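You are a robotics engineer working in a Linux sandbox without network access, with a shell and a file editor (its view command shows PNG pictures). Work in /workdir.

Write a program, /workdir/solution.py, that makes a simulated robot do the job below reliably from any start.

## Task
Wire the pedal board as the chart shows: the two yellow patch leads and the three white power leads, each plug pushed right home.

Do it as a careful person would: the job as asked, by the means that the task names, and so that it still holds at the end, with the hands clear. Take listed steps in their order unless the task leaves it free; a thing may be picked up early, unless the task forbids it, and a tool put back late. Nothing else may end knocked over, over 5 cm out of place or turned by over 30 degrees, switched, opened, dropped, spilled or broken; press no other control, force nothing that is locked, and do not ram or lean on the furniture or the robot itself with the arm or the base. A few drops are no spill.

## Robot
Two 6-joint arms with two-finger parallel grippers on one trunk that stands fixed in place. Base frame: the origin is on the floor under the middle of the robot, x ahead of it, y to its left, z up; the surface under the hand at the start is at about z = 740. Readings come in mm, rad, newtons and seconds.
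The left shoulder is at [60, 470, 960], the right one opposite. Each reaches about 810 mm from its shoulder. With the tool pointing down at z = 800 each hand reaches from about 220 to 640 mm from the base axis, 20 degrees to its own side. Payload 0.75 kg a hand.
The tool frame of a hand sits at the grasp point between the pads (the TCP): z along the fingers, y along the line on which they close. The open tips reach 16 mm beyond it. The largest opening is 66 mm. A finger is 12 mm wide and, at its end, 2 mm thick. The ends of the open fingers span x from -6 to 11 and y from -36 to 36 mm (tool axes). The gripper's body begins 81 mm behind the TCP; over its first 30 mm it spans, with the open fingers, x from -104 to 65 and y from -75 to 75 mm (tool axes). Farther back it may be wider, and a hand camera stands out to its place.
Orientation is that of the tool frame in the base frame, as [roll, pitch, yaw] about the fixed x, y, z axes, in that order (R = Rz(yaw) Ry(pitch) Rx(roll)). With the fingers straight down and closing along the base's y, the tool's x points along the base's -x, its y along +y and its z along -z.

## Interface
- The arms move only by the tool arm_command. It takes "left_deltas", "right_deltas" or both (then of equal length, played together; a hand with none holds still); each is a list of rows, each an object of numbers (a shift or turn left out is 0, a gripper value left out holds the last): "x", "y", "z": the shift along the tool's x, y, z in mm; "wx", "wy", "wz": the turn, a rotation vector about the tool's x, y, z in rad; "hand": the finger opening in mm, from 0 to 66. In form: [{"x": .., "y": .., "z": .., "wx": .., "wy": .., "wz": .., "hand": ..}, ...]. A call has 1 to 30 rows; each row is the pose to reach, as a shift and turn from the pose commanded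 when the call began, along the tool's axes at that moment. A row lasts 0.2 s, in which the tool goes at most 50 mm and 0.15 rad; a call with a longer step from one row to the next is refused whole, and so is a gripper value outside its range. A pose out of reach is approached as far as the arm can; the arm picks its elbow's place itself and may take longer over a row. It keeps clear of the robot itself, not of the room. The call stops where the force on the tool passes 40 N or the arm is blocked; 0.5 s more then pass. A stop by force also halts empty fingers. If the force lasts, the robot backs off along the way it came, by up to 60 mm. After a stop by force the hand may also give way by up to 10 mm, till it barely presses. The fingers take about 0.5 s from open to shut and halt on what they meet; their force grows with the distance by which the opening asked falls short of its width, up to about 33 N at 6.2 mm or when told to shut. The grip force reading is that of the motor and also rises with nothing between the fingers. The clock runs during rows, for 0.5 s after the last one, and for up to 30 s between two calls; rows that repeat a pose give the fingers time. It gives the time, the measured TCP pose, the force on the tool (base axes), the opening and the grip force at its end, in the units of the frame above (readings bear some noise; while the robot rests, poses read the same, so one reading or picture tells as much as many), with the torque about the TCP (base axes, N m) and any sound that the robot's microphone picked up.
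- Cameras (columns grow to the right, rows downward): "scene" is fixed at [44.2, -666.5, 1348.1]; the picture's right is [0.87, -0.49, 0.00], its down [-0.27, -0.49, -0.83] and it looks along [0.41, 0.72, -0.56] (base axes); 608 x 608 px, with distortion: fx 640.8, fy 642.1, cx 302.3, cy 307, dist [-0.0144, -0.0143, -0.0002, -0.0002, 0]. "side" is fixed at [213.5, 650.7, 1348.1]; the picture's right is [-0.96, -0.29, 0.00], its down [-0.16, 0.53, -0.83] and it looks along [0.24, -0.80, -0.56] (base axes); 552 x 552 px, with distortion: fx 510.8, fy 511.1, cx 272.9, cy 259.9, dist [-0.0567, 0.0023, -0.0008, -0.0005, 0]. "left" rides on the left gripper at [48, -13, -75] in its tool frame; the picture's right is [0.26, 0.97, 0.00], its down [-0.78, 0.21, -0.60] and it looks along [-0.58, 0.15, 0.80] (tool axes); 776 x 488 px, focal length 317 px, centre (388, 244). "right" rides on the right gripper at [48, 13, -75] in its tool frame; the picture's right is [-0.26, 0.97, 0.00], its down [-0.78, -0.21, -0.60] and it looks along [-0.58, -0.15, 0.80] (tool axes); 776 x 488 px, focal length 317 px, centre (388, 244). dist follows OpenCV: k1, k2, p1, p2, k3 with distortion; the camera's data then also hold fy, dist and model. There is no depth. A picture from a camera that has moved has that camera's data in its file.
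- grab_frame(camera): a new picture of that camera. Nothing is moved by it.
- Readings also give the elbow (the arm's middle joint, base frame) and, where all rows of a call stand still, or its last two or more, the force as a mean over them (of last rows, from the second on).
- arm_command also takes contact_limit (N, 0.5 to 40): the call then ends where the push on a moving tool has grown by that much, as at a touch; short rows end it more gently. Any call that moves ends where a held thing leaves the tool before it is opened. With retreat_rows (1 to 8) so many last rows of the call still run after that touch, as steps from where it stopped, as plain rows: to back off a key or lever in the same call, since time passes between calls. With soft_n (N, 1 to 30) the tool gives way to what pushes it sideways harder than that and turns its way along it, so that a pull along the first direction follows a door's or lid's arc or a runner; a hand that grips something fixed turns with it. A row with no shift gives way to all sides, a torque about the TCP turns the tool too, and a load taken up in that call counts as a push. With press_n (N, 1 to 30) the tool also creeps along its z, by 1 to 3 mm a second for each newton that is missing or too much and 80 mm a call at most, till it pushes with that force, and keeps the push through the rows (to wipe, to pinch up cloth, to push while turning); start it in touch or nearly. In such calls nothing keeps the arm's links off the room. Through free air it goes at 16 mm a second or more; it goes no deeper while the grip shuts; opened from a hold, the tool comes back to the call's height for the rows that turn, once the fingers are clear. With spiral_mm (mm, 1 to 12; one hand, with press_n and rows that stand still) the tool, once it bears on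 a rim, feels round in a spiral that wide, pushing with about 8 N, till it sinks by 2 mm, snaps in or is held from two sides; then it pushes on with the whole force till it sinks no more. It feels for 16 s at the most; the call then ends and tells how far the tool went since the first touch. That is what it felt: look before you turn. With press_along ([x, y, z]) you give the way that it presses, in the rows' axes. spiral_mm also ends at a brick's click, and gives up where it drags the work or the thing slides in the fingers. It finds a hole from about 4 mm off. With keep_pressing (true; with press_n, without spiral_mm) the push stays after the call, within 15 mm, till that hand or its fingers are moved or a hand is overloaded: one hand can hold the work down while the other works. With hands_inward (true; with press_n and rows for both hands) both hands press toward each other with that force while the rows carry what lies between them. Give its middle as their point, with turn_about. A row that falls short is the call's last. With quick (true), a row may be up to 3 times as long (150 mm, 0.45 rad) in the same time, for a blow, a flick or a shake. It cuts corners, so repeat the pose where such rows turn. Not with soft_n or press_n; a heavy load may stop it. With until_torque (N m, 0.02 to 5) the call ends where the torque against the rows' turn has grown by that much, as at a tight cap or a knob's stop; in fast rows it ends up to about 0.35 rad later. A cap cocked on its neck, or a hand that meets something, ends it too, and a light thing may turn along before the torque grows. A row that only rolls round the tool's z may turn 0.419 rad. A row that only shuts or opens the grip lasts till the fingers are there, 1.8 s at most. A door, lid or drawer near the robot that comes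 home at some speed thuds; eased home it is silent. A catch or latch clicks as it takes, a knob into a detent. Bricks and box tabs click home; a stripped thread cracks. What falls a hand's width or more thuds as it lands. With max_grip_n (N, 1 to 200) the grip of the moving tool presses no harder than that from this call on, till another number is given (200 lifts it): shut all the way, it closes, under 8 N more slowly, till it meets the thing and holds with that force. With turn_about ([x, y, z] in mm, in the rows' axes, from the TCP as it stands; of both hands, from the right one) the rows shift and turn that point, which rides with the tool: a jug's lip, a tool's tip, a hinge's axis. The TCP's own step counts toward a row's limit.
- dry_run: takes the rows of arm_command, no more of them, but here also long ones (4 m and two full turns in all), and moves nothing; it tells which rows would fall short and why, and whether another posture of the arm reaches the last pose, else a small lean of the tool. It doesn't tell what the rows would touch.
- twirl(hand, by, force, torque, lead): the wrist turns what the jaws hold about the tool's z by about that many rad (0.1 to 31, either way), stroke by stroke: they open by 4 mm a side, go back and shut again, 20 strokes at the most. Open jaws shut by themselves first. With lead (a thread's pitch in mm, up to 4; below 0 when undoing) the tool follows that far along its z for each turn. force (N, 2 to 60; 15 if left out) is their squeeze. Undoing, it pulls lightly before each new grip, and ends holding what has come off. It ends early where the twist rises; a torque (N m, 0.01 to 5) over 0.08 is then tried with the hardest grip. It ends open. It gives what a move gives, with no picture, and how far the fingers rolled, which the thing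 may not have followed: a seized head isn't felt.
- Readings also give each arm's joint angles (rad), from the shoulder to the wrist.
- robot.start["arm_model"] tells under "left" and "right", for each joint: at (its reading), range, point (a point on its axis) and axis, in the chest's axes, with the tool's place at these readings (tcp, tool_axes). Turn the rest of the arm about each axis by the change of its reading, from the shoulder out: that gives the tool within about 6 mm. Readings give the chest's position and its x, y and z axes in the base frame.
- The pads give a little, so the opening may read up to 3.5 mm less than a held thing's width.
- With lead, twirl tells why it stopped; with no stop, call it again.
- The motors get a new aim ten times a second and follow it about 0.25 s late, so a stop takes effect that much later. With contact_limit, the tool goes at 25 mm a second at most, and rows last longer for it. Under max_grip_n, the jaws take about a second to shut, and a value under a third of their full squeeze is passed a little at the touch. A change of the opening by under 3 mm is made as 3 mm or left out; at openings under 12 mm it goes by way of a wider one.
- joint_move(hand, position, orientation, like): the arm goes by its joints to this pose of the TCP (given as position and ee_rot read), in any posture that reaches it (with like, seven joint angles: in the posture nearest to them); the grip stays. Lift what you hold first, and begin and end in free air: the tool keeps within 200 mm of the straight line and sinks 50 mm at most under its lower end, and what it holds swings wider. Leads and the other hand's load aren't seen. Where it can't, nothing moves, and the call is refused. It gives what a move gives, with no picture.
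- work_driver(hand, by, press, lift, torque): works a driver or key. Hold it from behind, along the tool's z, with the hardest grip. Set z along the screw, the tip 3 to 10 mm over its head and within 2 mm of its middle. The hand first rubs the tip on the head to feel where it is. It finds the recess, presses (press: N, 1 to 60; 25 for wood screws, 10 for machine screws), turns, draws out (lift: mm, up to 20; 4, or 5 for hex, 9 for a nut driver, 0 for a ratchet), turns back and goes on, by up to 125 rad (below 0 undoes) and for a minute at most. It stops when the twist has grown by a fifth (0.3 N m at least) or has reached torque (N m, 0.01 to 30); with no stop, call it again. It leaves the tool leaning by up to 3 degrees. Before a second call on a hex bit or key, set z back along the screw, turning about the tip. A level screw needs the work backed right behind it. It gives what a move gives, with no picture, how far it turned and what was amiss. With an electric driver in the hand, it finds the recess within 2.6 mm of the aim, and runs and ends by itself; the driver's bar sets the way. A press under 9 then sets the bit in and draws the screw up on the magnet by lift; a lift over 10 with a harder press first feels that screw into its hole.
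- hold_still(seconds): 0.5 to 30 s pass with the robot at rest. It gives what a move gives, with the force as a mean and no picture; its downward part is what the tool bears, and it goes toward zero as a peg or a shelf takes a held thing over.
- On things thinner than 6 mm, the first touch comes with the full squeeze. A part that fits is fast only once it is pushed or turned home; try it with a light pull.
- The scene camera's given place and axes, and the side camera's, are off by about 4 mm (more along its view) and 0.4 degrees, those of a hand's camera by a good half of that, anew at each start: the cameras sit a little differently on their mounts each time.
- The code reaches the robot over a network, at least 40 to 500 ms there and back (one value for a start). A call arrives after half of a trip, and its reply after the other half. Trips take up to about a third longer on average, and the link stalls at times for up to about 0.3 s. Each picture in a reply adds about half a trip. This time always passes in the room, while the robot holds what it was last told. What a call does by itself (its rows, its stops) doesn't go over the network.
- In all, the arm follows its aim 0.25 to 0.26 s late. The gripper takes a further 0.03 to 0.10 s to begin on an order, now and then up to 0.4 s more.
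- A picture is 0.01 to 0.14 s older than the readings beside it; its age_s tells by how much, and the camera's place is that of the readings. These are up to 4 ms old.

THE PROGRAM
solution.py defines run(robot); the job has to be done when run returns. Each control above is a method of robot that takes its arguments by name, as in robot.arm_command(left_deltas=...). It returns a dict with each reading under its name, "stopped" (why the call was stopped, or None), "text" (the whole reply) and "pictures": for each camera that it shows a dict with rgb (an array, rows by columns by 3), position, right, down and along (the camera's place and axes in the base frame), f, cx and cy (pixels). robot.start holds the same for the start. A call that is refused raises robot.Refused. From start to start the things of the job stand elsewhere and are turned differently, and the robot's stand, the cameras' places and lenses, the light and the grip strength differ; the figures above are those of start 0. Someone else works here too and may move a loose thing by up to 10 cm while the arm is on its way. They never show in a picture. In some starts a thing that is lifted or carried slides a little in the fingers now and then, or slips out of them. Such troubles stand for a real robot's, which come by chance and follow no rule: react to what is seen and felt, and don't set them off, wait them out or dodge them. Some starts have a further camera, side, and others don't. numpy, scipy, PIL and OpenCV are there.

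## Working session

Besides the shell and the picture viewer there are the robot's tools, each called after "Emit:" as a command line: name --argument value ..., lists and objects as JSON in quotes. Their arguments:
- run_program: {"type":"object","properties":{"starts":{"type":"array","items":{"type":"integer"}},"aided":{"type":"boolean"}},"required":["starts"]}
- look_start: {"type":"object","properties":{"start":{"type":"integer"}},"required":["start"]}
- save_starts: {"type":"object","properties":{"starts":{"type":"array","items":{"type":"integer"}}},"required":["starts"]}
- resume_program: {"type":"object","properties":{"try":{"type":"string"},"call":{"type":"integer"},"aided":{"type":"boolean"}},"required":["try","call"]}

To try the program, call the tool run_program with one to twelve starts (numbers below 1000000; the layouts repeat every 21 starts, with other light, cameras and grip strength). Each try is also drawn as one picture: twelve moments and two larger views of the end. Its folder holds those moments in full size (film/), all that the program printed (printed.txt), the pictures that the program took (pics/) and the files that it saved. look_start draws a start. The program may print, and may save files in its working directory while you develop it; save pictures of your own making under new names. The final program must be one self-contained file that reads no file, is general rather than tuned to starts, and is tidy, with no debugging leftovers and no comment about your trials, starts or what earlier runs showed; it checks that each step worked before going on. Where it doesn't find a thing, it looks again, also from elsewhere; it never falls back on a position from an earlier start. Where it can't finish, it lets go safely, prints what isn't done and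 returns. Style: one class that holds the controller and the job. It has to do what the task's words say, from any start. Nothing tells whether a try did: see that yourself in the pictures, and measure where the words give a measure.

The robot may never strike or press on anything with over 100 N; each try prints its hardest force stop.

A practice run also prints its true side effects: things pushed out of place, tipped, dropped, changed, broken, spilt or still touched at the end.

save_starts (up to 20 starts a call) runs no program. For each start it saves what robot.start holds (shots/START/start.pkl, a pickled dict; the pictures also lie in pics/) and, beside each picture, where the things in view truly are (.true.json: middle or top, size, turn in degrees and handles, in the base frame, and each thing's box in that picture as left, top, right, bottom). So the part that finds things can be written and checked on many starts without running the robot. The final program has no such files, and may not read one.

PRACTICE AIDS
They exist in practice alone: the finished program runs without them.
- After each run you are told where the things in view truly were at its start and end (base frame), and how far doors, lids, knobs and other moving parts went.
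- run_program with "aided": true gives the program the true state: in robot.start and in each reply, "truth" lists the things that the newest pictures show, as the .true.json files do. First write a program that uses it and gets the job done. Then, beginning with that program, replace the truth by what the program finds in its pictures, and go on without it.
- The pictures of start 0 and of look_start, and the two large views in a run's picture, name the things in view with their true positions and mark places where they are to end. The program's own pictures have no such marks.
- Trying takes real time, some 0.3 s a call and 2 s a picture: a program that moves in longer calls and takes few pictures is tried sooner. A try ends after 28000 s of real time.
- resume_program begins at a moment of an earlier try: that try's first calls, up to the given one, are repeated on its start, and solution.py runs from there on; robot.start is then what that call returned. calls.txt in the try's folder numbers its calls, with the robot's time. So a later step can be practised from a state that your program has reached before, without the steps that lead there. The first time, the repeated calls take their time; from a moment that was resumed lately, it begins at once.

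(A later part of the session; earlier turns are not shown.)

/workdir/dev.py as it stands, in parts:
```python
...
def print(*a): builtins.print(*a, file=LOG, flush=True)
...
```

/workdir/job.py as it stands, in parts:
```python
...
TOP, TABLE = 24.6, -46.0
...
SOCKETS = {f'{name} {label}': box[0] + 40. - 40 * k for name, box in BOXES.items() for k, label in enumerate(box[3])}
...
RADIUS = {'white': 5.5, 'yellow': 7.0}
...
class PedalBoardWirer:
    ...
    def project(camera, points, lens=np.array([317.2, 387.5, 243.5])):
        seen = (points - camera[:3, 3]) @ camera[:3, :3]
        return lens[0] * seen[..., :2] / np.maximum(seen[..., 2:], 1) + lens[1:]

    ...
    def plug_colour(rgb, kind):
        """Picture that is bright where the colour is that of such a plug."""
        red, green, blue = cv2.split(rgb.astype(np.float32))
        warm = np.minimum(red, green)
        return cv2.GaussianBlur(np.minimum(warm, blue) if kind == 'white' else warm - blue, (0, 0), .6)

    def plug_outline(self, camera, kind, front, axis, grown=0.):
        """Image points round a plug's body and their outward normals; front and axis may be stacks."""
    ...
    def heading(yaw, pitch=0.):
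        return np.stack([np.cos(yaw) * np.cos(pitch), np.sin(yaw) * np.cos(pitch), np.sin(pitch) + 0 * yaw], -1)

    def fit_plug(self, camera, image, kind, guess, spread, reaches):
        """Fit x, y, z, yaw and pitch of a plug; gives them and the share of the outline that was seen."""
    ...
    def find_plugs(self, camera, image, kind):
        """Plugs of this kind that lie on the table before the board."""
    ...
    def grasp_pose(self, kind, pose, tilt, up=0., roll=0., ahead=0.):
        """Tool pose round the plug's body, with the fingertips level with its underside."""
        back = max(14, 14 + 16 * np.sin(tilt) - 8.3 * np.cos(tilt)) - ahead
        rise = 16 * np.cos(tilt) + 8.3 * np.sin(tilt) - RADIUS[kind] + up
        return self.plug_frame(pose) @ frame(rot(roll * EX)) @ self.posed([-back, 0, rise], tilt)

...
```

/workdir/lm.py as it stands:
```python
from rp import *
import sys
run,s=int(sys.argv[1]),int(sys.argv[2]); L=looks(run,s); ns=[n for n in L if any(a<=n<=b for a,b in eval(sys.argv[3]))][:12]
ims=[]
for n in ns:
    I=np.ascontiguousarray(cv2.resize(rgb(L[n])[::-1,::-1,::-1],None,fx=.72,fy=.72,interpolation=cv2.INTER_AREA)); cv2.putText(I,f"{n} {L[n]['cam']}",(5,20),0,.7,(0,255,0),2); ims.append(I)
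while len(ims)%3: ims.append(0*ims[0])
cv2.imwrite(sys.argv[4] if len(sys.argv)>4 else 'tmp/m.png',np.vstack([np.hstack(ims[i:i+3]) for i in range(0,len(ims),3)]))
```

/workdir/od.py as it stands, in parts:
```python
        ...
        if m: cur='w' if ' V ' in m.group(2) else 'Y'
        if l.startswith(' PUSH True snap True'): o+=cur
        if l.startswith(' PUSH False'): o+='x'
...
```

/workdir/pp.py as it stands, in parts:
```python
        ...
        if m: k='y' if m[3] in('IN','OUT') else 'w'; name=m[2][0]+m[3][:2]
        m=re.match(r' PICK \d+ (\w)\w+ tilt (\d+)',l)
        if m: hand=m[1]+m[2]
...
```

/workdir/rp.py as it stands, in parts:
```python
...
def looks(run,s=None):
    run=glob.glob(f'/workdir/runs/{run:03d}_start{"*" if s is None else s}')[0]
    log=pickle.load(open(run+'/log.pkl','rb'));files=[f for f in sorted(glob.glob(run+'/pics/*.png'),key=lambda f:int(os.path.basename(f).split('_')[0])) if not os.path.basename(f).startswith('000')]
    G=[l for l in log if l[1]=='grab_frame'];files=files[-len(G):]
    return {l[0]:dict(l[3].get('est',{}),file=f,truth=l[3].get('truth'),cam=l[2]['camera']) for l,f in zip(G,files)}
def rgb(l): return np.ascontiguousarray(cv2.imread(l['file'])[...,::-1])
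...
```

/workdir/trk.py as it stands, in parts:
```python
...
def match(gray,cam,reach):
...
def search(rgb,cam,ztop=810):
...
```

View /workdir/tmp/m.png

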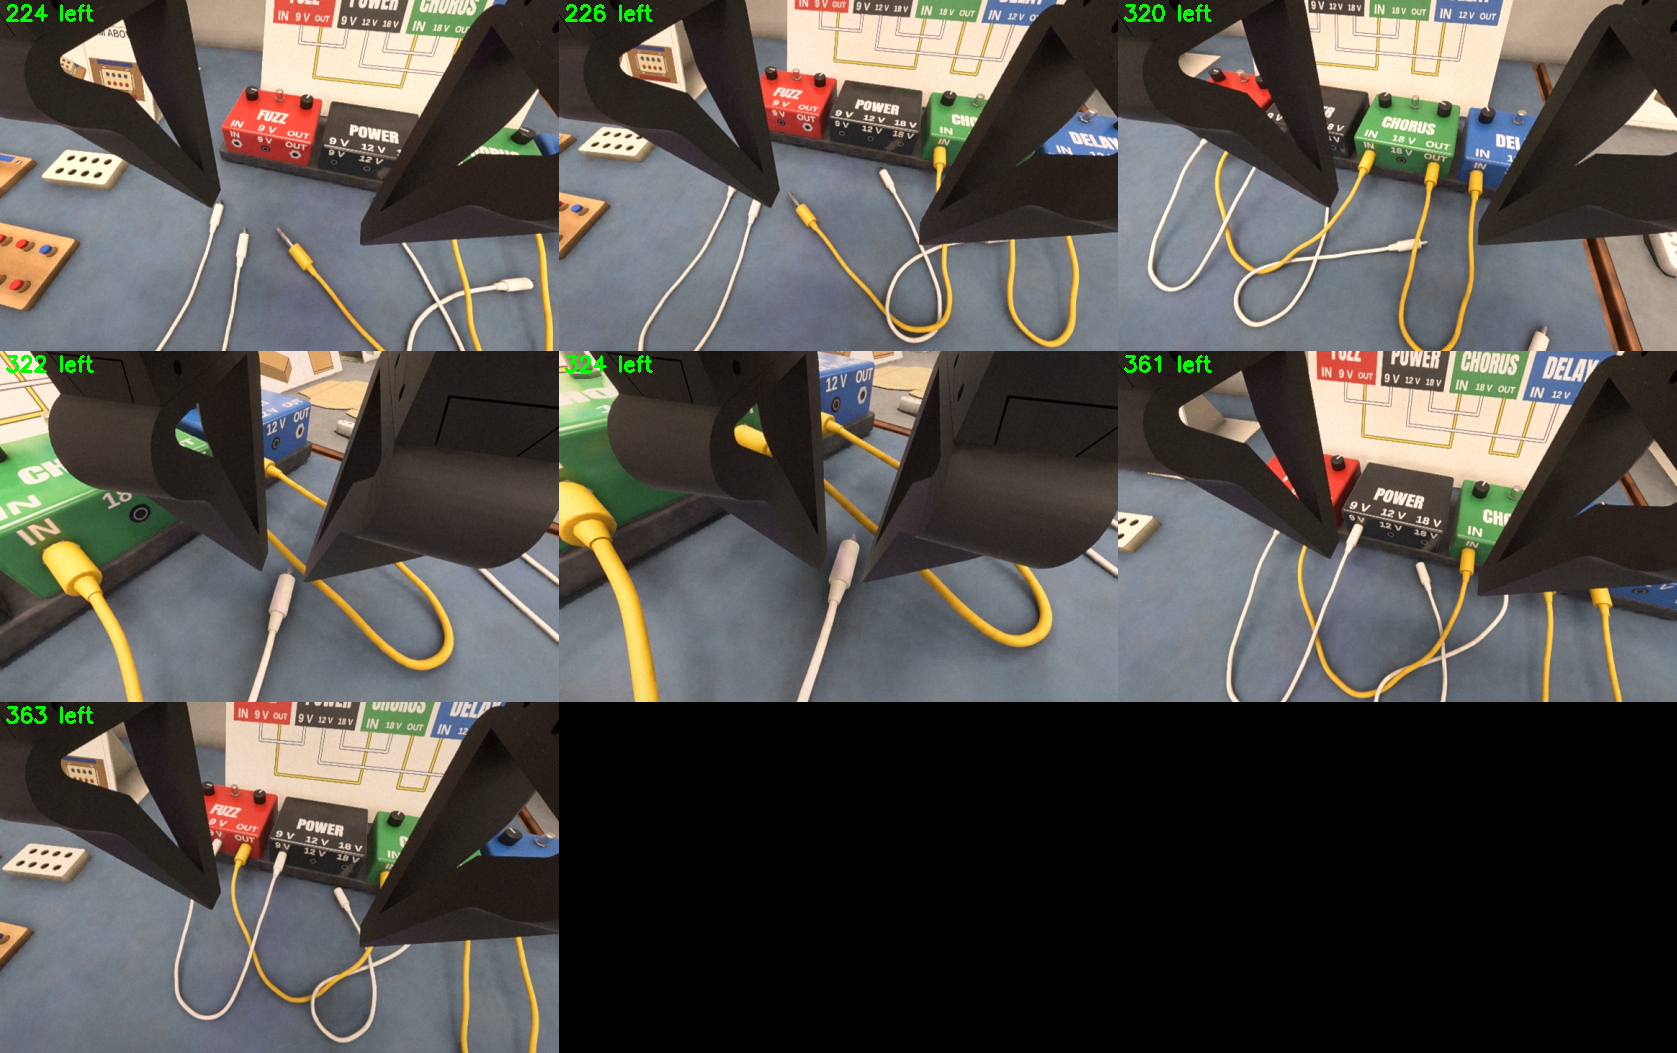

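```bash
cd /workdir; cat rp.py; cat > t221.py <<'E'
from rp import *
import sys
L=looks(33,221)
print([n for n in L if 350<n<560])
ns=[n for n in L if 350<n<560]
ims=[]
import importlib, job
J=job.PedalBoardWirer.__new__(job.PedalBoardWirer)
for n in ns:
    e=L[n]['est'] if 'est' in L[n] else L[n]
    cam=e['camera']; uv=J.project(cam,np.array([-25.,25,-40]))
    if not (60<uv[0]<716 and 60<uv[1]<428): continue
    c=np.int32(uv); I=rgb(L[n])[c[1]-60:c[1]+60,c[0]-60:c[0]+60,::-1][::-1,::-1]
    I=np.ascontiguousarray(cv2.resize(I,None,fx=2.3,fy=2.3,interpolation=cv2.INTER_CUBIC)); cv2.putText(I,f"{n} {int(cam[0,3])},{int(cam[1,3])}",(5,20),0,.6,(0,255,0),2); ims.append(I)
ims=ims[:24]
while len(ims)%6: ims.append(0*ims[0])
cv2.imwrite('tmp/m.png',np.vstack([np.hstack(ims[i:i+6]) for i in range(0,len(ims),6)]))
E
python3 t221.py
```

```text
import pickle,glob,numpy as np,cv2,os,json
np.set_printoptions(linewidth=200,suppress=True,precision=2)
def looks(run,s=None):
    run=glob.glob(f'/workdir/runs/{run:03d}_start{"*" if s is None else s}')[0]
    log=pickle.load(open(run+'/log.pkl','rb'));files=[f for f in sorted(glob.glob(run+'/pics/*.png'),key=lambda f:int(os.path.basename(f).split('_')[0])) if not os.path.basename(f).startswith('000')]
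    G=[l for l in log if l[1]=='grab_frame'];files=files[-len(G):]
    return {l[0]:dict(l[3].get('est',{}),file=f,truth=l[3].get('truth'),cam=l[2]['camera']) for l,f in zip(G,files)}
def rgb(l): return np.ascontiguousarray(cv2.imread(l['file'])[...,::-1])
def blank(cls,s=0):
    class R: start=pickle.load(open(f'/workdir/shots/{s}/start.pkl','rb'))
    return cls(R())
[361, 363, 365, 367, 369, 372, 374, 376, 378, 380, 382, 384, 387, 389, 397, 399, 414, 416, 418, 420, 422, 425, 427, 429, 431, 433, 435, 437, 439, 441, 447, 449, 463, 465, 467, 469, 471, 474, 476, 478, 480, 482, 484, 487, 489, 491, 493, 495, 498, 500, 502, 504, 506, 508, 511, 513, 515, 517, 519, 522, 524, 526, 528, 530, 532, 535, 537, 539, 541, 543, 545, 547, 549, 551, 553, 555, 557, 559]
```

View /workdir/tmp/m.png

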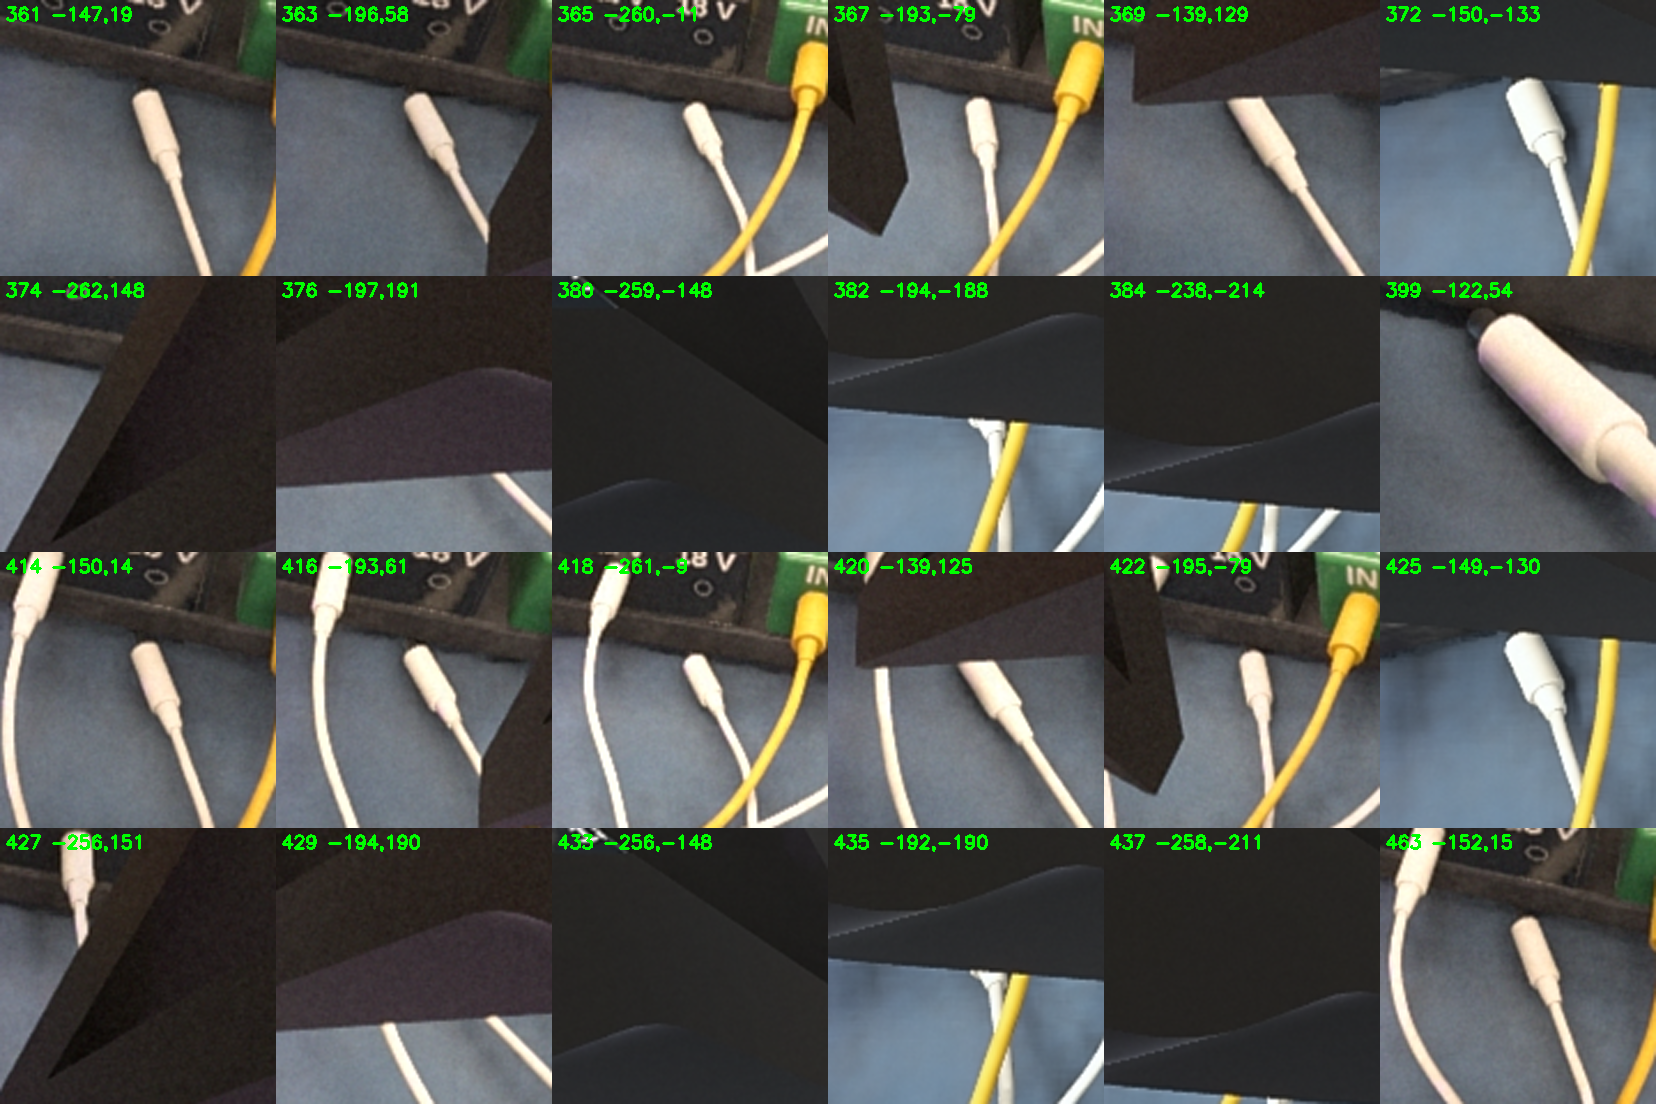

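```bash
cd /workdir; cat > t221b.py <<'E'
from rp import *
import job
from job import *
L=looks(33,221)
J=job.PedalBoardWirer.__new__(job.PedalBoardWirer)
for n in (361,363,365,367,372,399,414,416,418,422,463):
    cam=L[n]['camera']; im=J.plug_colour(rgb(L[n]),'white')
    for sp in ([3,3,.3,.15,.01],[3,3,3,.15,.2]):
        p,s=J.fit_plug(cam,im,'white',np.array([-10,24,TABLE+5.5,np.radians(30),0]),sp,(8,6,4,2))
        print(n,np.round(p[:3],1),np.round(np.degrees(p[3:])),round(s,2),end=' | ')
    print([(np.round(q.pose[:2]),round(q.share,2)) for q in J.find_plugs(cam,im,'white')])
E
python3 t221b.py; grep -v "^    look\|^     seen" runs/033_start221/log.txt | awk '/^WIRE 543/{p=1} p{print; if(++k>12) exit}' | cut -c1-200;  grep -v "^    look\|^     seen" runs/033_start221/log.txt | awk '/^WIRE 853/{p=1} p{print; if(++k>22) exit}' | cut -c1-200
```

```text
361 [ -7.3  25.1 -40.5] [30. -0.] 1.0 | 361 [ -8.4  24.8 -39.1] [28. -5.] 0.98 | []
363 [ -7.1  24.9 -40.5] [31. -0.] 1.0 | 363 [ -8.5  24.9 -39.1] [29. -4.] 1.0 | [(array([-86., 455.]), np.float64(0.64)), (array([-88., 474.]), np.float64(0.61))]
365 [ -6.6  25.1 -40.5] [30. -0.] 1.0 | 365 [ -8.6  24.6 -39.1] [28. -6.] 1.0 | [(array([-139., -231.]), np.float64(0.98))]
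367 [ -7.   25.5 -40.5] [28. -0.] 0.95 | 367 [ -8.5  24.8 -39.3] [28. -7.] 0.98 | []
372 [ -7.7  25.4 -40.5] [26. -0.] 0.98 | 372 [ -9.   24.4 -39.4] [28. -7.] 1.0 | [(array([-138., -232.]), np.float64(0.93)), (array([ -10., -381.]), np.float64(0.82)), (array([ -10., -381.]), np.float64(0.84))]
399 [ -7.4  25.1 -40.4] [36. -0.] 0.82 | 399 [ -9.3  25.  -39.6] [27. -8.] 0.98 | []
414 [ -7.3  25.1 -40.5] [30. -0.] 1.0 | 414 [ -8.5  24.8 -39.2] [29. -6.] 0.98 | []
416 [ -7.   25.  -40.5] [33. -0.] 1.0 | 416 [ -8.3  25.  -39.1] [30. -4.] 1.0 | [(array([-88., 473.]), np.float64(0.61))]
418 [ -6.7  25.2 -40.5] [31. -0.] 1.0 | 418 [ -8.8  24.6 -39.1] [29. -5.] 1.0 | [(array([-171., -236.]), np.float64(0.95))]
422 [ -7.1  25.5 -40.5] [28. -0.] 0.95 | 422 [ -8.6  24.7 -39.4] [29. -7.] 1.0 | []
463 [ -7.3  25.1 -40.5] [30. -0.] 1.0 | 463 [ -8.4  24.8 -39.3] [29. -6.] 1.0 | []
WIRE 543 POWER 18 V 25.0 real 1475
     fit white [-15.0 125.7 -40.5] [5.3 -0.1] 0.0
! SETBACK 545 ['wire', 'wire', 'wire', 'clutter', 'clutter']
Setback: the plug is not where it was
  find_board 557 left False [1.7 64.5 3.2] -59.3
  loose w[-15 126 5]>25?
  forecast 3.41 now 3.41
WIRE 568 POWER 18 V 25.0 real 1523
! SETBACK 568 ['advance', 'wire', 'wire', 'wire']
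Setback: the plug is not to be seen
  find_board 581 left False [1.6 64.5 3.2] -59.5
  loose w[-15 126 5]>25?
  forecast 3.41 now 3.41
WIRE 853 POWER 18 V 25.0 real 2077
     fit white [-7.3 25.3 -40.5] [30.4 -0.0] 0.98
  clutter 855 0 pin 0
 PICK 855 left tilt 40 at [-7 25 30]
     fit white [-7.3 25.2 -40.7] [28.6 -6.5] 0.98
     fit white [-7.8 24.7 -40.3] [28.7 -5.8] 1.0
! STOP 861 stopped in row 5 (left hand): the force on the tool passed its limit at 41 N (the readings are from after the stop); the commanded pose is now the measured one
! TEXT 861 stopped in row 5 (left hand): the force on the tool passed its limit at 41 N (the readings are from after the stop); the commanded pose is now the measured one
   picked 19.7 pitch 0 tilt 40 861 [-23.7 13.4 -8.7]  F [-6.9 5.4 9.5] w 16.9 0.1
! SETBACK 861 ['pick', 'pinch', 'settle', 'go', 'go']
Setback: stopped in row 5 (left hand): the force on the tool passed its limit at 41 N (the readings are from after the stop); the commanded pose is now the measured one
  loose w[-99 118 187]>25
  forecast 1.48 now 1.48
WIRE 870 POWER 18 V 25.0 real 2112
     fit white [-93.5 119.1 -40.6] [210.9 0.3] 0.2
! SETBACK 872 ['wire', 'wire', 'wire', 'clutter', 'clutter']
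Setback: the plug is not where it was
  find_board 884 left False [1.7 64.4 3.1] -59.7
  loose w[-99 118 187]>25?
  forecast 1.48 now 1.48
WIRE 895 POWER 18 V 25.0 real 2161
! SETBACK 895 ['advance', 'wire', 'wire', 'wire']
Setback: the plug is not to be seen
```

```bash
cd /workdir; for s in 211 227 224 219; do echo == $s; grep "^WIRE\|^RESEAT\|^! S\|^Setback\|^INSPECT" runs/033_start$s/log.txt | cut -c1-110 | tr '\n' ';' | cut -c1-2600; echo; done; grep -v "^    look\|^     seen" runs/033_start211/log.txt | grep -B9 -A4 "^! STOP" | cut -c1-200
```

```text
== 211
WIRE 14 CHORUS 18 V FORCED;! SLIDE 16 CHORUS 18 V site -38 by [-25 2];WIRE 28 CHORUS 18 V -65.0 real 153 SHIFT;WIRE 44 DELAY IN -155.0 real 209;WIRE 80 CHORUS OUT FORCED;! SLIDE 82 CHORUS OUT site -38 by [-17 -18];WIRE 96 CHORUS OUT -105.0 real 376;WIRE 129 FUZZ OUT 155.0 real 473;! SETBACK 133 ['wire', 'wire', 'pick', 'pick', 'pinch'];Setback: the plug is not where it was;WIRE 139 FUZZ OUT 155.0 real 508;! SETBACK 143 ['wire', 'wire', 'pick', 'pick', 'pinch'];Setback: the plug is not where it was;WIRE 149 FUZZ OUT 155.0 real 545;! SETBACK 153 ['wire', 'wire', 'pick', 'pick', 'pinch'];Setback: the plug is not where it was;WIRE 159 CHORUS IN -25.0 real 573;! STOP 181 stopped in row 3 (left hand): the force on the tool passed its limit at 40 N (the readings are from;! SETBACK 181 ['insert', 'push', 'push', 'press', 'press'];Setback: stopped in row 3 (left hand): the force on the tool passed its limit at 40 N (the readings are from a;WIRE 192 CHORUS IN -25.0 real 657;WIRE 233 FUZZ OUT 155.0 real 744;WIRE 273 POWER 9 V 105.0 real 817;WIRE 301 FUZZ 9 V 195.0 real 864;WIRE 326 POWER 18 V 25.0 real 906;WIRE 357 CHORUS 18 V -65.0 real 989;WIRE 385 POWER 12 V 65.0 real 1073;WIRE 413 DELAY 12 V -195.0 real 1150;INSPECT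 449 y155:0.2 y-25:0.3 y-105:-0.1 y-155:0.1 w65:0.2 w-195:-0.1 w195:0.1 w105:-0.1 w25:-0.1 w-65:-0.1;

== 227
WIRE 32 DELAY 12 V -195.0 real 189 SHIFT;WIRE 50 POWER 18 V 25.0 real 258 SHIFT;WIRE 72 POWER 12 V 65.0 real 355 SHIFT;WIRE 94 CHORUS 18 V -65.0 real 439 SHIFT;WIRE 114 CHORUS 18 V -65.0 real 504 SHIFT;WIRE 136 POWER 18 V 25.0 real 583 SHIFT;WIRE 160 DELAY IN -155.0 real 651;! SLIDE 162 DELAY IN site 10 by [51 -10];WIRE 182 POWER 12 V 65.0 real 718 SHIFT;WIRE 204 DELAY IN -155.0 real 762;! SLIDE 206 DELAY IN site -19 by [-14 -21];WIRE 222 CHORUS OUT -105.0 real 803;WIRE 260 DELAY IN -155.0 real 867;WIRE 299 CHORUS IN -25.0 real 940;WIRE 337 FUZZ OUT 155.0 real 1015;WIRE 387 CHORUS 18 V -65.0 real 1159;! SLIDE 390 CHORUS 18 V site -19 by [-33 -31];WIRE 406 POWER 18 V 25.0 real 1216;WIRE 468 CHORUS 18 V -65.0 real 1336;! SLIDE 470 CHORUS 18 V site 0 by [-35 -4];WIRE 484 CHORUS 18 V -65.0 real 1371;WIRE 512 POWER 9 V 105.0 real 1426;WIRE 542 FUZZ 9 V 195.0 real 1474;WIRE 573 POWER 12 V 65.0 real 1529;! SLIDE 575 POWER 12 V site -19 by [24 5];WIRE 587 POWER 12 V 65.0 real 1549;WIRE 616 DELAY 12 V -195.0 real 1610;INSPECT 650 y155:0.2 y-25:0.3 y-105:0.0 y-155:-0.1 w25:-0.0 w-65:-0.0 w195:-0.2 w105:-0.1 w65:-0.1 w-195:-0.0;

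== 224
WIRE 14 POWER 18 V 25.0 real 100 SHIFT;WIRE 33 CHORUS 18 V -65.0 real 184 SHIFT;WIRE 50 DELAY IN -155.0 real 233;WIRE 88 CHORUS OUT -105.0 real 343;WIRE 120 CHORUS IN -25.0 real 446;! SLIDE 122 CHORUS IN site 0 by [-8 34];WIRE 136 CHORUS IN -25.0 real 500;WIRE 171 FUZZ OUT 155.0 real 613;WIRE 208 CHORUS 18 V -65.0 real 696;WIRE 238 POWER 18 V 25.0 real 752;WIRE 265 POWER 9 V 105.0 real 804;WIRE 293 FUZZ 9 V 195.0 real 857;WIRE 320 POWER 12 V 65.0 real 903;WIRE 341 DELAY 12 V -195.0 real 940;WIRE 370 POWER 12 V 65.0 real 999;INSPECT 410 y-105:0.1 y-155:0.0 y155:0.1 y-25:0.1 w25:-0.1 w-65:0.2 w195:-0.1 w105:-0.0 w65:-0.2 w-195:-0.2;

== 219
WIRE 14 CHORUS 18 V -65.0 real 111 SHIFT;WIRE 31 POWER 9 V 105.0 real 173 SHIFT;WIRE 49 POWER 18 V 25.0 real 229 SHIFT;WIRE 65 CHORUS 18 V -65.0 real 283 SHIFT;WIRE 82 CHORUS OUT -105.0 real 347;WIRE 123 DELAY IN -155.0 real 453;WIRE 156 FUZZ OUT 155.0 real 536;WIRE 192 CHORUS IN -25.0 real 624;WIRE 224 POWER 18 V 25.0 real 694;WIRE 254 CHORUS 18 V -65.0 real 744;WIRE 281 FUZZ 9 V 195.0 real 790;WIRE 309 POWER 9 V 105.0 real 833;WIRE 335 POWER 12 V 65.0 real 876;WIRE 352 POWER 12 V 65.0 real 902;WIRE 381 DELAY 12 V -195.0 real 958;INSPECT 420 y155:0.2 y-25:-0.1 y-105:-0.1 y-155:0.2 w25:-0.0 w-65:0.0 w65:-0.1 w-195:0.6 w195:-0.0 w105:-0.0;

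 PICK 162 left tilt 40 at [-85 68 333]
     fit yellow [-86.7 67.2 -38.9] [333.3 0.9] 0.86
     fit yellow [-86.0 68.0 -39.6] [333.6 0.0] 1.0
   picked -0.4 pitch 0 tilt 40 169 [-102.0 76.2 -28.8]  F [-1.9 2.6 3.1] w 12.5 32.8
     fit yellow [17.4 -0.1 -10.7] [0.2 0.9] 0.77
     fit yellow [18.4 -0.1 -11.0] [0.1 0.6] 0.8
      at   178 [0.4 0.7 -1.4] [-0.1 -0.2] F [-2.9 4.4 1.2] w 12.5 32.9
      F  4 179 [3.0 0.9 -0.4] [0.1 -0.1] F [-5.9 4.8 1.7] w 12.5 33.0
      F  7 180 [4.1 0.2 0.1] [-0.2 0.2] F [-5.4 -0.7 -0.9] w 12.5 33.0
! STOP 181 stopped in row 3 (left hand): the force on the tool passed its limit at 40 N (the readings are from after the stop); the commanded pose is now the measured one
! TEXT 181 stopped in row 3 (left hand): the force on the tool passed its limit at 40 N (the readings are from after the stop); the commanded pose is now the measured one
      F 10 181 [7.8 1.2 0.3] [-0.4 0.3] F [0.0 0.3 -1.9] w 12.5 33.0
! SETBACK 181 ['insert', 'push', 'push', 'press', 'press']
Setback: stopped in row 3 (left hand): the force on the tool passed its limit at 40 N (the readings are from after the stop); the commanded pose is now the measured one
```

```bash
cd /workdir; cat > cl.py <<'E'
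import re,glob,numpy as np,job
from job import *
J=job.PedalBoardWirer.__new__(job.PedalBoardWirer)
def clear(pose,seated):
    if not seated: return 99
    best=99
    for y,kind in seated:
        P=np.array([[x,y,0,1] for x in np.arange(-38,0,3.)]); r=np.where(P[:,0]<-27,RADIUS[kind]-2,RADIUS[kind])
        x,yy,z,_=inv(pose)@P.T
        half=np.interp(z,[-81,-40,-4,16],[75,45,22,13]); lo=np.interp(z,[-81,-40,-12,16],[-25,-20,-11.3,-1.5]); hi=np.interp(z,[-81,-40,-4,16],[25,22,12.4,8.3])
        d=np.maximum.reduce([(abs(yy)-half)*.85,lo-x,x-hi,z-16])-r
        best=min(best,d.min())
    return best
rows=[]
for d in sorted(glob.glob('runs/0[23]*_start*')):
    if int(d[5:8])<26: continue
    try: T=open(d+'/log.txt').read().split('\n')
    except: continue
    seated={}; cur=None
    for i,l in enumerate(T):
        m=re.match(r'(WIRE|RESEAT) \d+ (\w+ \S+( V)?)',l)
        if m: cur=m[2]; mode=m[1]
        if l.startswith(' PUSH True'): seated[cur]=(SOCKETS[cur],'white' if ' V' in cur else 'yellow')
        m=re.match(r' PICK (\d+) (\w+) tilt (\d+) at \[(\S+) (\S+) (\S+)\]',l)
        if m and mode=='WIRE':
            kind='white' if ' V' in cur else 'yellow'
            nxt=[t for t in T[i+1:i+16] if 'picked' in t][0]; stop=any('STOP' in t for t in T[i+1:T.index(nxt,i)])
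            tilt=float(re.search(r'tilt (\d+)',nxt)[1])
            pose=J.grasp_pose(kind,np.array([float(m[4]),float(m[5]),TABLE+RADIUS[kind],np.radians(float(m[6])),0]),np.radians(tilt))
            c=clear(pose,[v for k,v in seated.items() if k!=cur])
            rows.append((c,d[5:],m[1],kind,m[4],m[5],m[6],tilt,nxt.split()[1],stop,nxt.split(' F ')[1]))
rows.sort(); print(len(rows))
for r in rows[:45]: print(round(r[0],1),*r[1:])
E
python3 cl.py
```

```text
862
-21.6 032_start248 584 white -9 7 351 30.0 0.4 False [-6.2 6.4 2.4] w 9.9 28.9
-19.5 033_start221 855 white -7 25 30 40.0 19.7 True [-6.9 5.4 9.5] w 16.9 0.1
-10.5 026_start81 384 white -52 76 306 20.0 0.5 False [-1.2 0.7 1.3] w 9.6 27.1
-9.7 032_start248 612 white -9 52 38 40.0 0.8 False [-3.1 -4.4 3.4] w 9.5 29.0
-4.7 026_start67 329 white -60 -224 294 30.0 -0.4 False [-3.9 3.9 3.1] w 9.5 33.2
-3.8 029_start109 374 white -61 -224 294 30.0 -0.4 False [-2.3 1.0 0.7] w 9.5 33.0
-1.0 032_start227 603 white -22 22 14 40.0 1.1 False [0.6 -0.3 5.0] w 9.8 33.0
-1.0 028_start100 126 white -9 -77 350 40.0 0.4 False [-3.1 2.1 2.1] w 9.4 33.1
0.9 029_start117 357 white -72 -228 290 40.0 0.7 False [-3.8 -3.4 4.1] w 9.8 27.1
1.4 028_start101 344 white -39 -164 323 40.0 0.3 False [-1.6 -3.0 3.5] w 9.4 33.0
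2.2 033_start221 334 white -66 -77 298 30.0 0.3 False [-4.2 3.2 1.6] w 9.7 29.3
2.2 028_start101 458 white -17 99 352 40.0 -3.3 False [-0.6 0.6 2.5] w 9.4 32.9
3.7 029_start113 371 white -72 -221 292 40.0 0.6 False [1.2 -0.0 -0.1] w 9.7 33.4
3.8 033_start332 437 white -72 -250 293 40.0 0.1 False [-3.1 -1.8 6.1] w 9.4 28.0
3.8 026_start80 273 white -53 -153 317 40.0 0.4 False [-3.8 -5.4 4.4] w 9.7 27.9
4.9 033_start311 429 white -65 -225 299 40.0 0.5 False [-1.2 -1.5 6.4] w 9.6 31.5
5.6 033_start290 461 white -74 -251 293 40.0 0.3 False [-4.2 -5.0 4.5] w 9.6 29.7
6.7 033_start269 421 white -75 -247 293 40.0 0.3 False [-1.1 0.6 7.0] w 9.6 30.6
7.8 033_start248 425 white -73 -250 295 40.0 0.4 False [-3.5 -5.0 3.0] w 9.5 29.4
8.3 033_start311 347 white -49 -45 37 30.0 0.0 False [-2.7 -4.3 1.5] w 9.6 30.6
8.6 033_start221 156 yellow -29 -154 354 40.0 -0.2 False [-3.4 -5.0 3.0] w 12.8 28.7
9.5 033_start227 589 white -71 -267 283 40.0 0.7 False [-5.6 -3.8 6.6] w 9.8 32.9
10.2 032_start200 138 yellow -28 -117 16 40.0 0.6 False [-4.3 -6.0 3.1] w 12.5 31.0
10.2 032_start221 124 yellow -28 -117 16 40.0 -1.0 False [0.4 3.7 0.3] w 12.4 28.8
10.2 029_start111 344 white -83 -247 286 30.0 0.3 False [-4.3 -4.6 5.1] w 9.7 30.2
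10.4 026_start74 106 yellow -28 -120 14 40.0 18.1 False [-11.9 -16.3 23.9] w 20.5 0.0
10.4 029_start116 140 yellow -28 -119 15 40.0 -0.3 False [-2.2 1.0 4.5] w 12.5 33.1
10.7 026_start53 104 yellow -28 -118 17 40.0 24.7 False [-15.6 -20.5 26.7] w 20.2 0.0
11.2 026_start74 157 yellow -28 -121 16 40.0 -0.2 False [-0.9 -0.9 10.2] w 12.8 26.5
11.2 026_start53 159 yellow -28 -119 18 40.0 -0.1 False [-4.6 -7.6 5.6] w 12.6 33.3
11.7 029_start116 280 white -38 23 6 40.0 0.2 False [-0.8 0.6 6.6] w 9.8 32.6
11.7 032_start248 349 white -61 -11 53 30.0 9.9 False [0.7 -1.7 13.3] w 19.0 0.5
13.0 030_start120 214 white -39 26 10 40.0 0.3 False [-2.5 -2.4 2.6] w 9.6 33.3
14.2 028_start101 224 white -44 113 349 40.0 -1.8 False [0.1 0.0 2.8] w 9.4 32.9
14.4 029_start111 317 white -52 -193 337 40.0 -2.6 False [1.3 -0.1 3.7] w 9.7 29.4
14.4 029_start116 308 white -97 -70 278 30.0 -0.8 False [-1.1 0.5 5.5] w 9.8 33.0
15.3 033_start219 311 white -46 97 347 20.0 -0.1 False [-2.2 3.3 8.2] w 9.9 33.4
16.0 029_start111 264 white -36 204 -2 40.0 -0.0 False [0.9 0.0 5.1] w 9.5 30.2
16.3 032_start227 510 white -111 -257 280 40.0 0.7 False [-3.4 -3.9 6.0] w 9.8 33.1
16.5 028_start106 323 white -47 227 34 40.0 0.4 False [-3.1 2.0 4.0] w 9.7 33.3
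17.0 033_start248 343 white -61 -26 48 30.0 0.1 False [-1.1 -3.5 5.0] w 9.9 28.6
17.3 028_start106 378 white -108 -228 284 40.0 -0.3 False [1.0 1.9 3.4] w 9.7 33.1
19.7 033_start332 354 white -66 -38 44 30.0 -0.1 False [-2.6 -3.0 2.6] w 9.6 28.1
20.4 032_start211 345 white -108 -223 285 40.0 0.4 False [-3.0 -3.9 4.3] w 9.2 32.7
20.4 029_start108 308 white -57 210 24 40.0 0.4 False [-3.6 3.2 5.1] w 9.6 33.7
```

```bash
cd /workdir; grep -v "^    look\|^     seen" runs/033_start211/log.txt | awk '/^WIRE 129/{p=1} p{print; if(++k>30) exit}' | cut -c1-200; python3 lm.py 33 211 "[(130,134),(140,144),(160,180)]"
```

```text
WIRE 129 FUZZ OUT 155.0 real 473
     fit yellow [-63.0 111.0 -39.1] [333.8 -0.0] 0.98
  clutter 131 0 pin 0
 PICK 131 left tilt 40 at [-63 111 334]
     fit yellow [-63.0 111.0 -39.1] [333.8 -0.0] 0.0
   picked 54.1 pitch -0 tilt 40 133 [-81.6 118.6 25.6]  F [0.0 -0.6 1.1] w 22.0 0.1
! SETBACK 133 ['wire', 'wire', 'pick', 'pick', 'pinch']
Setback: the plug is not where it was
  loose y[-63 111 334]>155 y[-84 70 333]>-25 w[-82 -209 344]>65 w[-96 -255 344]>-195 w[-87 214 343]>195 w[-101 168 343]>105 w[-75 18 -3]>25 w[-126 -29 -2]>-65
  forecast 0.93 now 0.01
WIRE 139 FUZZ OUT 155.0 real 508
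     fit yellow [-63.1 111.1 -39.1] [333.4 -0.0] 1.0
  clutter 141 0 pin 0
 PICK 141 left tilt 40 at [-63 111 333]
     fit yellow [-63.1 111.1 -39.1] [333.4 -0.0] 0.0
   picked 56.1 pitch -0 tilt 40 143 [-79.3 117.9 27.7]  F [0.3 -0.7 1.3] w 21.8 0.1
! SETBACK 143 ['wire', 'wire', 'pick', 'pick', 'pinch']
Setback: the plug is not where it was
  loose y[-63 111 333]>155 y[-85 69 333]>-25 w[-82 -209 344]>65 w[-96 -255 344]>-195 w[-87 214 343]>195 w[-102 168 342]>105 w[-75 18 -4]>25 w[-126 -29 -2]>-65
  forecast 0.93 now 0.01
WIRE 149 FUZZ OUT 155.0 real 545
     fit yellow [-63.3 111.1 -39.1] [333.1 0.0] 1.0
  clutter 151 0 pin 0
 PICK 151 left tilt 40 at [-63 111 333]
     fit yellow [-63.3 111.1 -39.1] [333.1 0.0] 0.0
   picked 56.1 pitch 0 tilt 40 153 [-79.1 117.5 27.6]  F [0.6 0.3 2.1] w 21.8 0.1
! SETBACK 153 ['wire', 'wire', 'pick', 'pick', 'pinch']
Setback: the plug is not where it was
  loose y[-64 111 334]>155 y[-85 70 333]>-25 w[-82 -209 344]>65 w[-96 -255 344]>-195 w[-87 214 343]>195 w[-102 168 343]>105 w[-75 20 356]>25 w[-126 -29 -2]>-65
  forecast 0.91 now 0.00
WIRE 159 CHORUS IN -25.0 real 573
```

View /workdir/tmp/m.png

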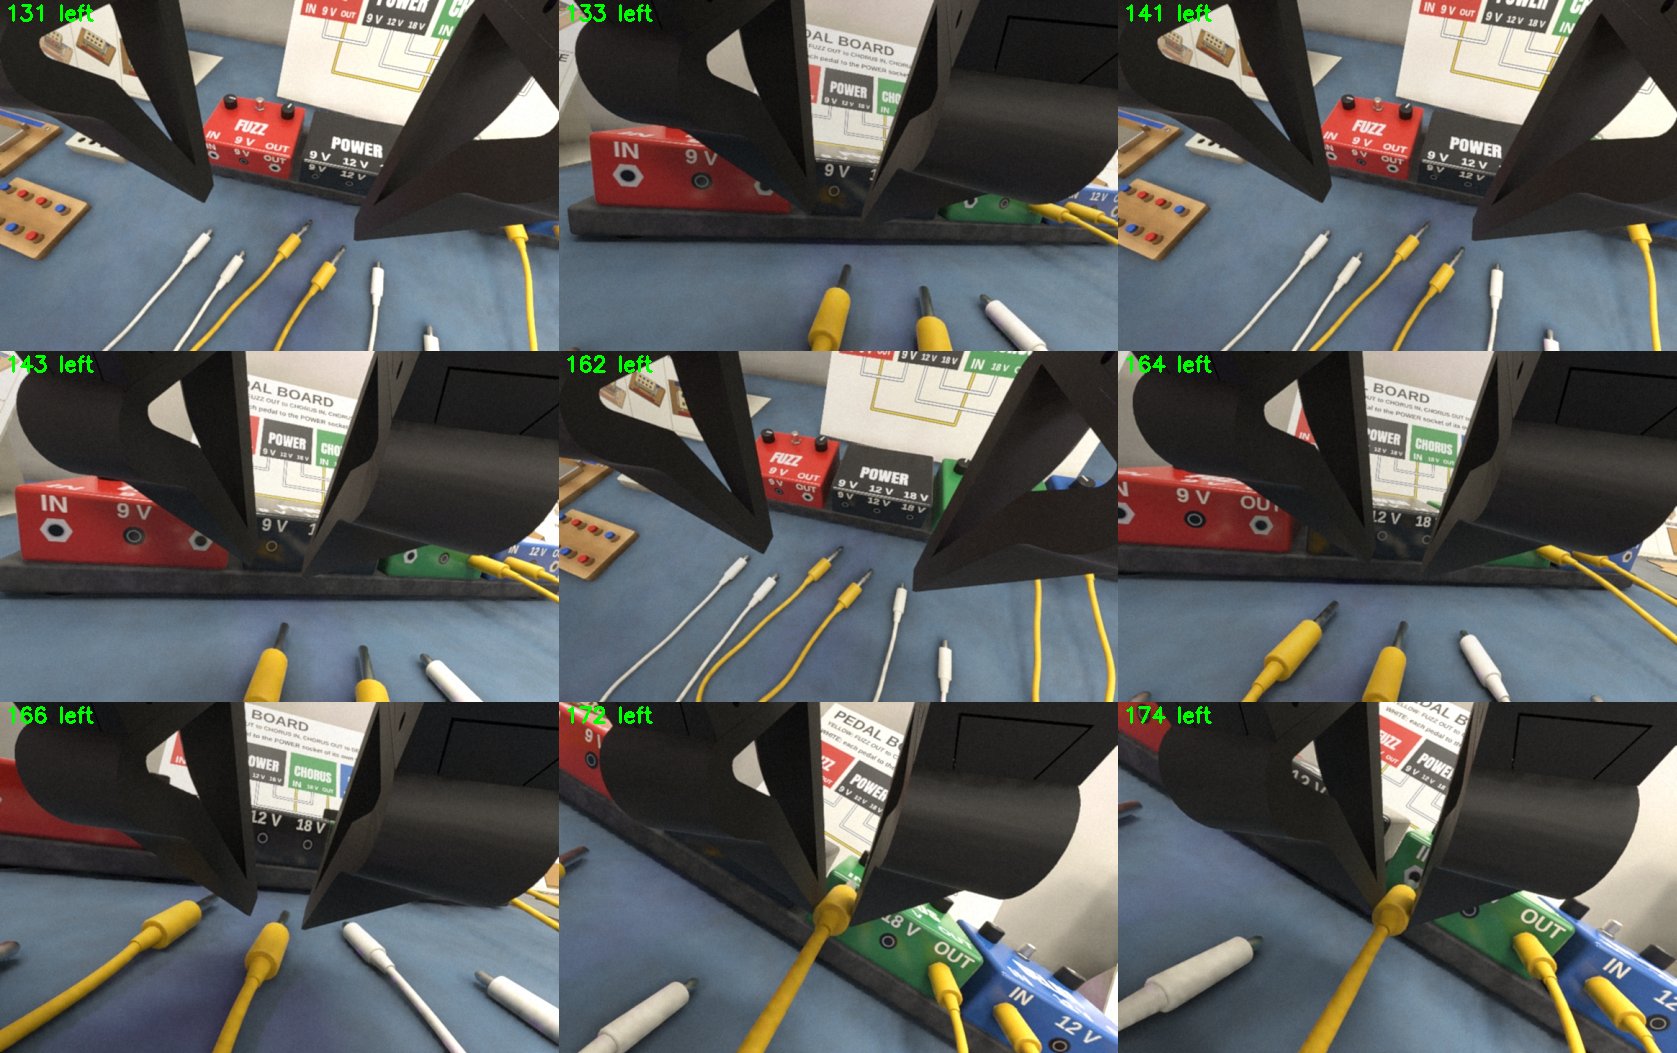

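```bash
cd /workdir; grep "look 1[2-6]" runs/033_start211/log.txt | cut -c1-160; grep "fingers" runs/033_start211/log.txt; cat > t211.py <<'E'
from rp import *
import job
from job import *
L=looks(33,211)
J=job.PedalBoardWirer.__new__(job.PedalBoardWirer)
ims=[]
for n in (133,143,153,164):
    cam=L[n]['camera']; I=rgb(L[n]); im=J.plug_colour(I,'yellow')
    g=np.array([-63,111,-39.1,np.radians(333.5),0]) if n<160 else np.array([-85,68,-39.1,np.radians(333),0])
    uv,_=J.plug_outline(cam,'yellow',g[:3],J.heading(g[3]))
    for re in ((12,),(12,12),(12,12,6),(12,12,6,3),(20,12,6,3,2)):
        p,s=J.fit_plug(cam,im,'yellow',g,[3,3,1.5,.1,.05],re); print(n,re,np.round(p[:3],1),np.round(np.degrees(p[3:])),round(s,2))
    V=I[...,::-1].copy()
    for u in uv: cv2.circle(V,np.int32(u),1,(0,0,255),-1)
    ims.append(cv2.resize(V[:200,250:550][::-1,::-1],None,fx=2,fy=2))
cv2.imwrite('tmp/m.png',np.vstack([np.hstack(ims[:2]),np.hstack(ims[2:])]))
E
python3 t211.py
```

```text
    look 12 right m=17 tcp [-141.8 -71.4 142.3] corr [2.9 0.1 0.8] [3 2 4] board [-23.3 -55.6 -13.6] 89.9
    look 14 right m=10 tcp [-144.7 -197.8 137.9] corr [-1.1 1.4 -1.3] [-3 8 3] board [-27.0 -59.0 -11.6] 87.1
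    look 16 right m=14 tcp [-118.7 -28.5 140.4] corr [1.4 -0.5 1.6] [-0 -3 -5] board [-28.0 -59.4 -10.2] 90.1
    look 129 right m=9 tcp [-130.0 -207.1 141.9] corr [-0.8 -0.1 -0.8] [-1 3 0] board [-29.6 -59.7 -1.3] 102.8
    look 131 left m=17 tcp [-117.3 117.3 141.6] corr [-2.2 1.1 0.2] [-3 -5 0] board [-27.5 -61.8 -1.3] 98.1
    look 133 left m=0 tcp [-81.6 118.6 25.6] corr [0.0 0.0 0.0] [0 0 0] board [-27.5 -61.8 -1.3] 98.1
    look 137 left m=10 tcp [-143.7 220.7 140.7] corr [-2.3 -0.6 0.3] [-5 1 -1] board [-25.8 -63.3 -1.6] 93.9
    look 139 left m=17 tcp [-122.6 111.4 140.4] corr [1.3 1.3 0.2] [-1 -4 -2] board [-25.1 -64.0 -1.3] 91.8
    look 141 left m=17 tcp [-115.2 116.7 140.4] corr [-0.0 0.8 -0.0] [-1 -2 -0] board [-24.1 -65.0 -1.3] 89.6
    look 143 left m=0 tcp [-79.3 117.9 27.7] corr [0.0 0.0 0.0] [0 0 0] board [-24.1 -65.0 -1.3] 89.6
    look 147 left m=10 tcp [-145.1 213.0 141.3] corr [-0.8 -0.3 0.2] [-2 2 -0] board [-23.7 -65.4 -1.4] 88.7
    look 149 left m=17 tcp [-119.9 120.8 138.6] corr [0.7 0.7 0.1] [-1 -3 -1] board [-23.2 -65.8 -1.3] 87.4
    look 151 left m=17 tcp [-114.8 117.2 140.0] corr [-0.1 0.4 -0.1] [0 -0 -1] board [-22.8 -66.2 -1.2] 86.7
    look 153 left m=0 tcp [-79.1 117.5 27.6] corr [0.0 0.0 0.0] [0 0 0] board [-22.8 -66.2 -1.2] 86.7
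    look 157 left m=10 tcp [-147.4 223.2 141.0] corr [-0.7 -0.4 0.1] [-2 2 0] board [-22.7 -66.3 -1.3] 86.3
    look 159 left m=15 tcp [-117.2 108.8 139.3] corr [0.9 1.1 0.3] [1 -1 0] board [-22.3 -66.7 -1.1] 84.8
    look 162 left m=17 tcp [-138.8 75.2 139.1] corr [0.8 0.1 0.3] [-2 -1 -1] board [-22.2 -66.7 -1.2] 84.6
    look 164 left m=3 tcp [-96.0 78.7 30.1] corr [5.9 0.8 2.1] [5 -9 15] board [-22.2 -66.7 -0.9] 84.2
    look 166 left m=4 tcp [-102.0 75.4 -8.9] corr [1.4 0.6 -0.5] [1 1 5] board [-22.8 -66.2 -1.0] 85.6
  fingers left 0.9 [1.8 -0.3 0.7] [1.4 1.0 -1.9]
  fingers right 0.96 [-1.6 -2.5 1.1] [0.3 -0.2 1.6]
133 (12,) [-63.  111.  -39.1] [334.   0.] 0.0
133 (12, 12) [-63.  111.  -39.1] [334.   0.] 0.0
133 (12, 12, 6) [-63.  111.  -39.1] [334.   0.] 0.0
133 (12, 12, 6, 3) [-63.  111.  -39.1] [334.   0.] 0.0
133 (20, 12, 6, 3, 2) [-63.  111.  -39.1] [334.   0.] 0.0
143 (12,) [-63.  111.  -39.1] [334.   0.] 0.0
143 (12, 12) [-63.  111.  -39.1] [334.   0.] 0.0
143 (12, 12, 6) [-63.  111.  -39.1] [334.   0.] 0.0
143 (12, 12, 6, 3) [-63.  111.  -39.1] [334.   0.] 0.0
143 (20, 12, 6, 3, 2) [-63.  111.  -39.1] [334.   0.] 0.0
153 (12,) [-63.  111.  -39.1] [334.   0.] 0.0
153 (12, 12) [-63.  111.  -39.1] [334.   0.] 0.0
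153 (12, 12, 6) [-63.  111.  -39.1] [334.   0.] 0.0
153 (12, 12, 6, 3) [-63.  111.  -39.1] [334.   0.] 0.0
153 (20, 12, 6, 3, 2) [-72.5 107.2 -42. ] [332.  -1.] 0.82
164 (12,) [-86.   67.  -39.7] [334.  -1.] 0.86
164 (12, 12) [-86.6  67.1 -39. ] [333.   0.] 0.84
164 (12, 12, 6) [-86.5  67.1 -39.1] [333.  -0.] 0.84
164 (12, 12, 6, 3) [-86.3  67.  -39.3] [333.   1.] 0.84
164 (20, 12, 6, 3, 2) [-86.7  67.2 -38.9] [333.   0.] 0.82
```

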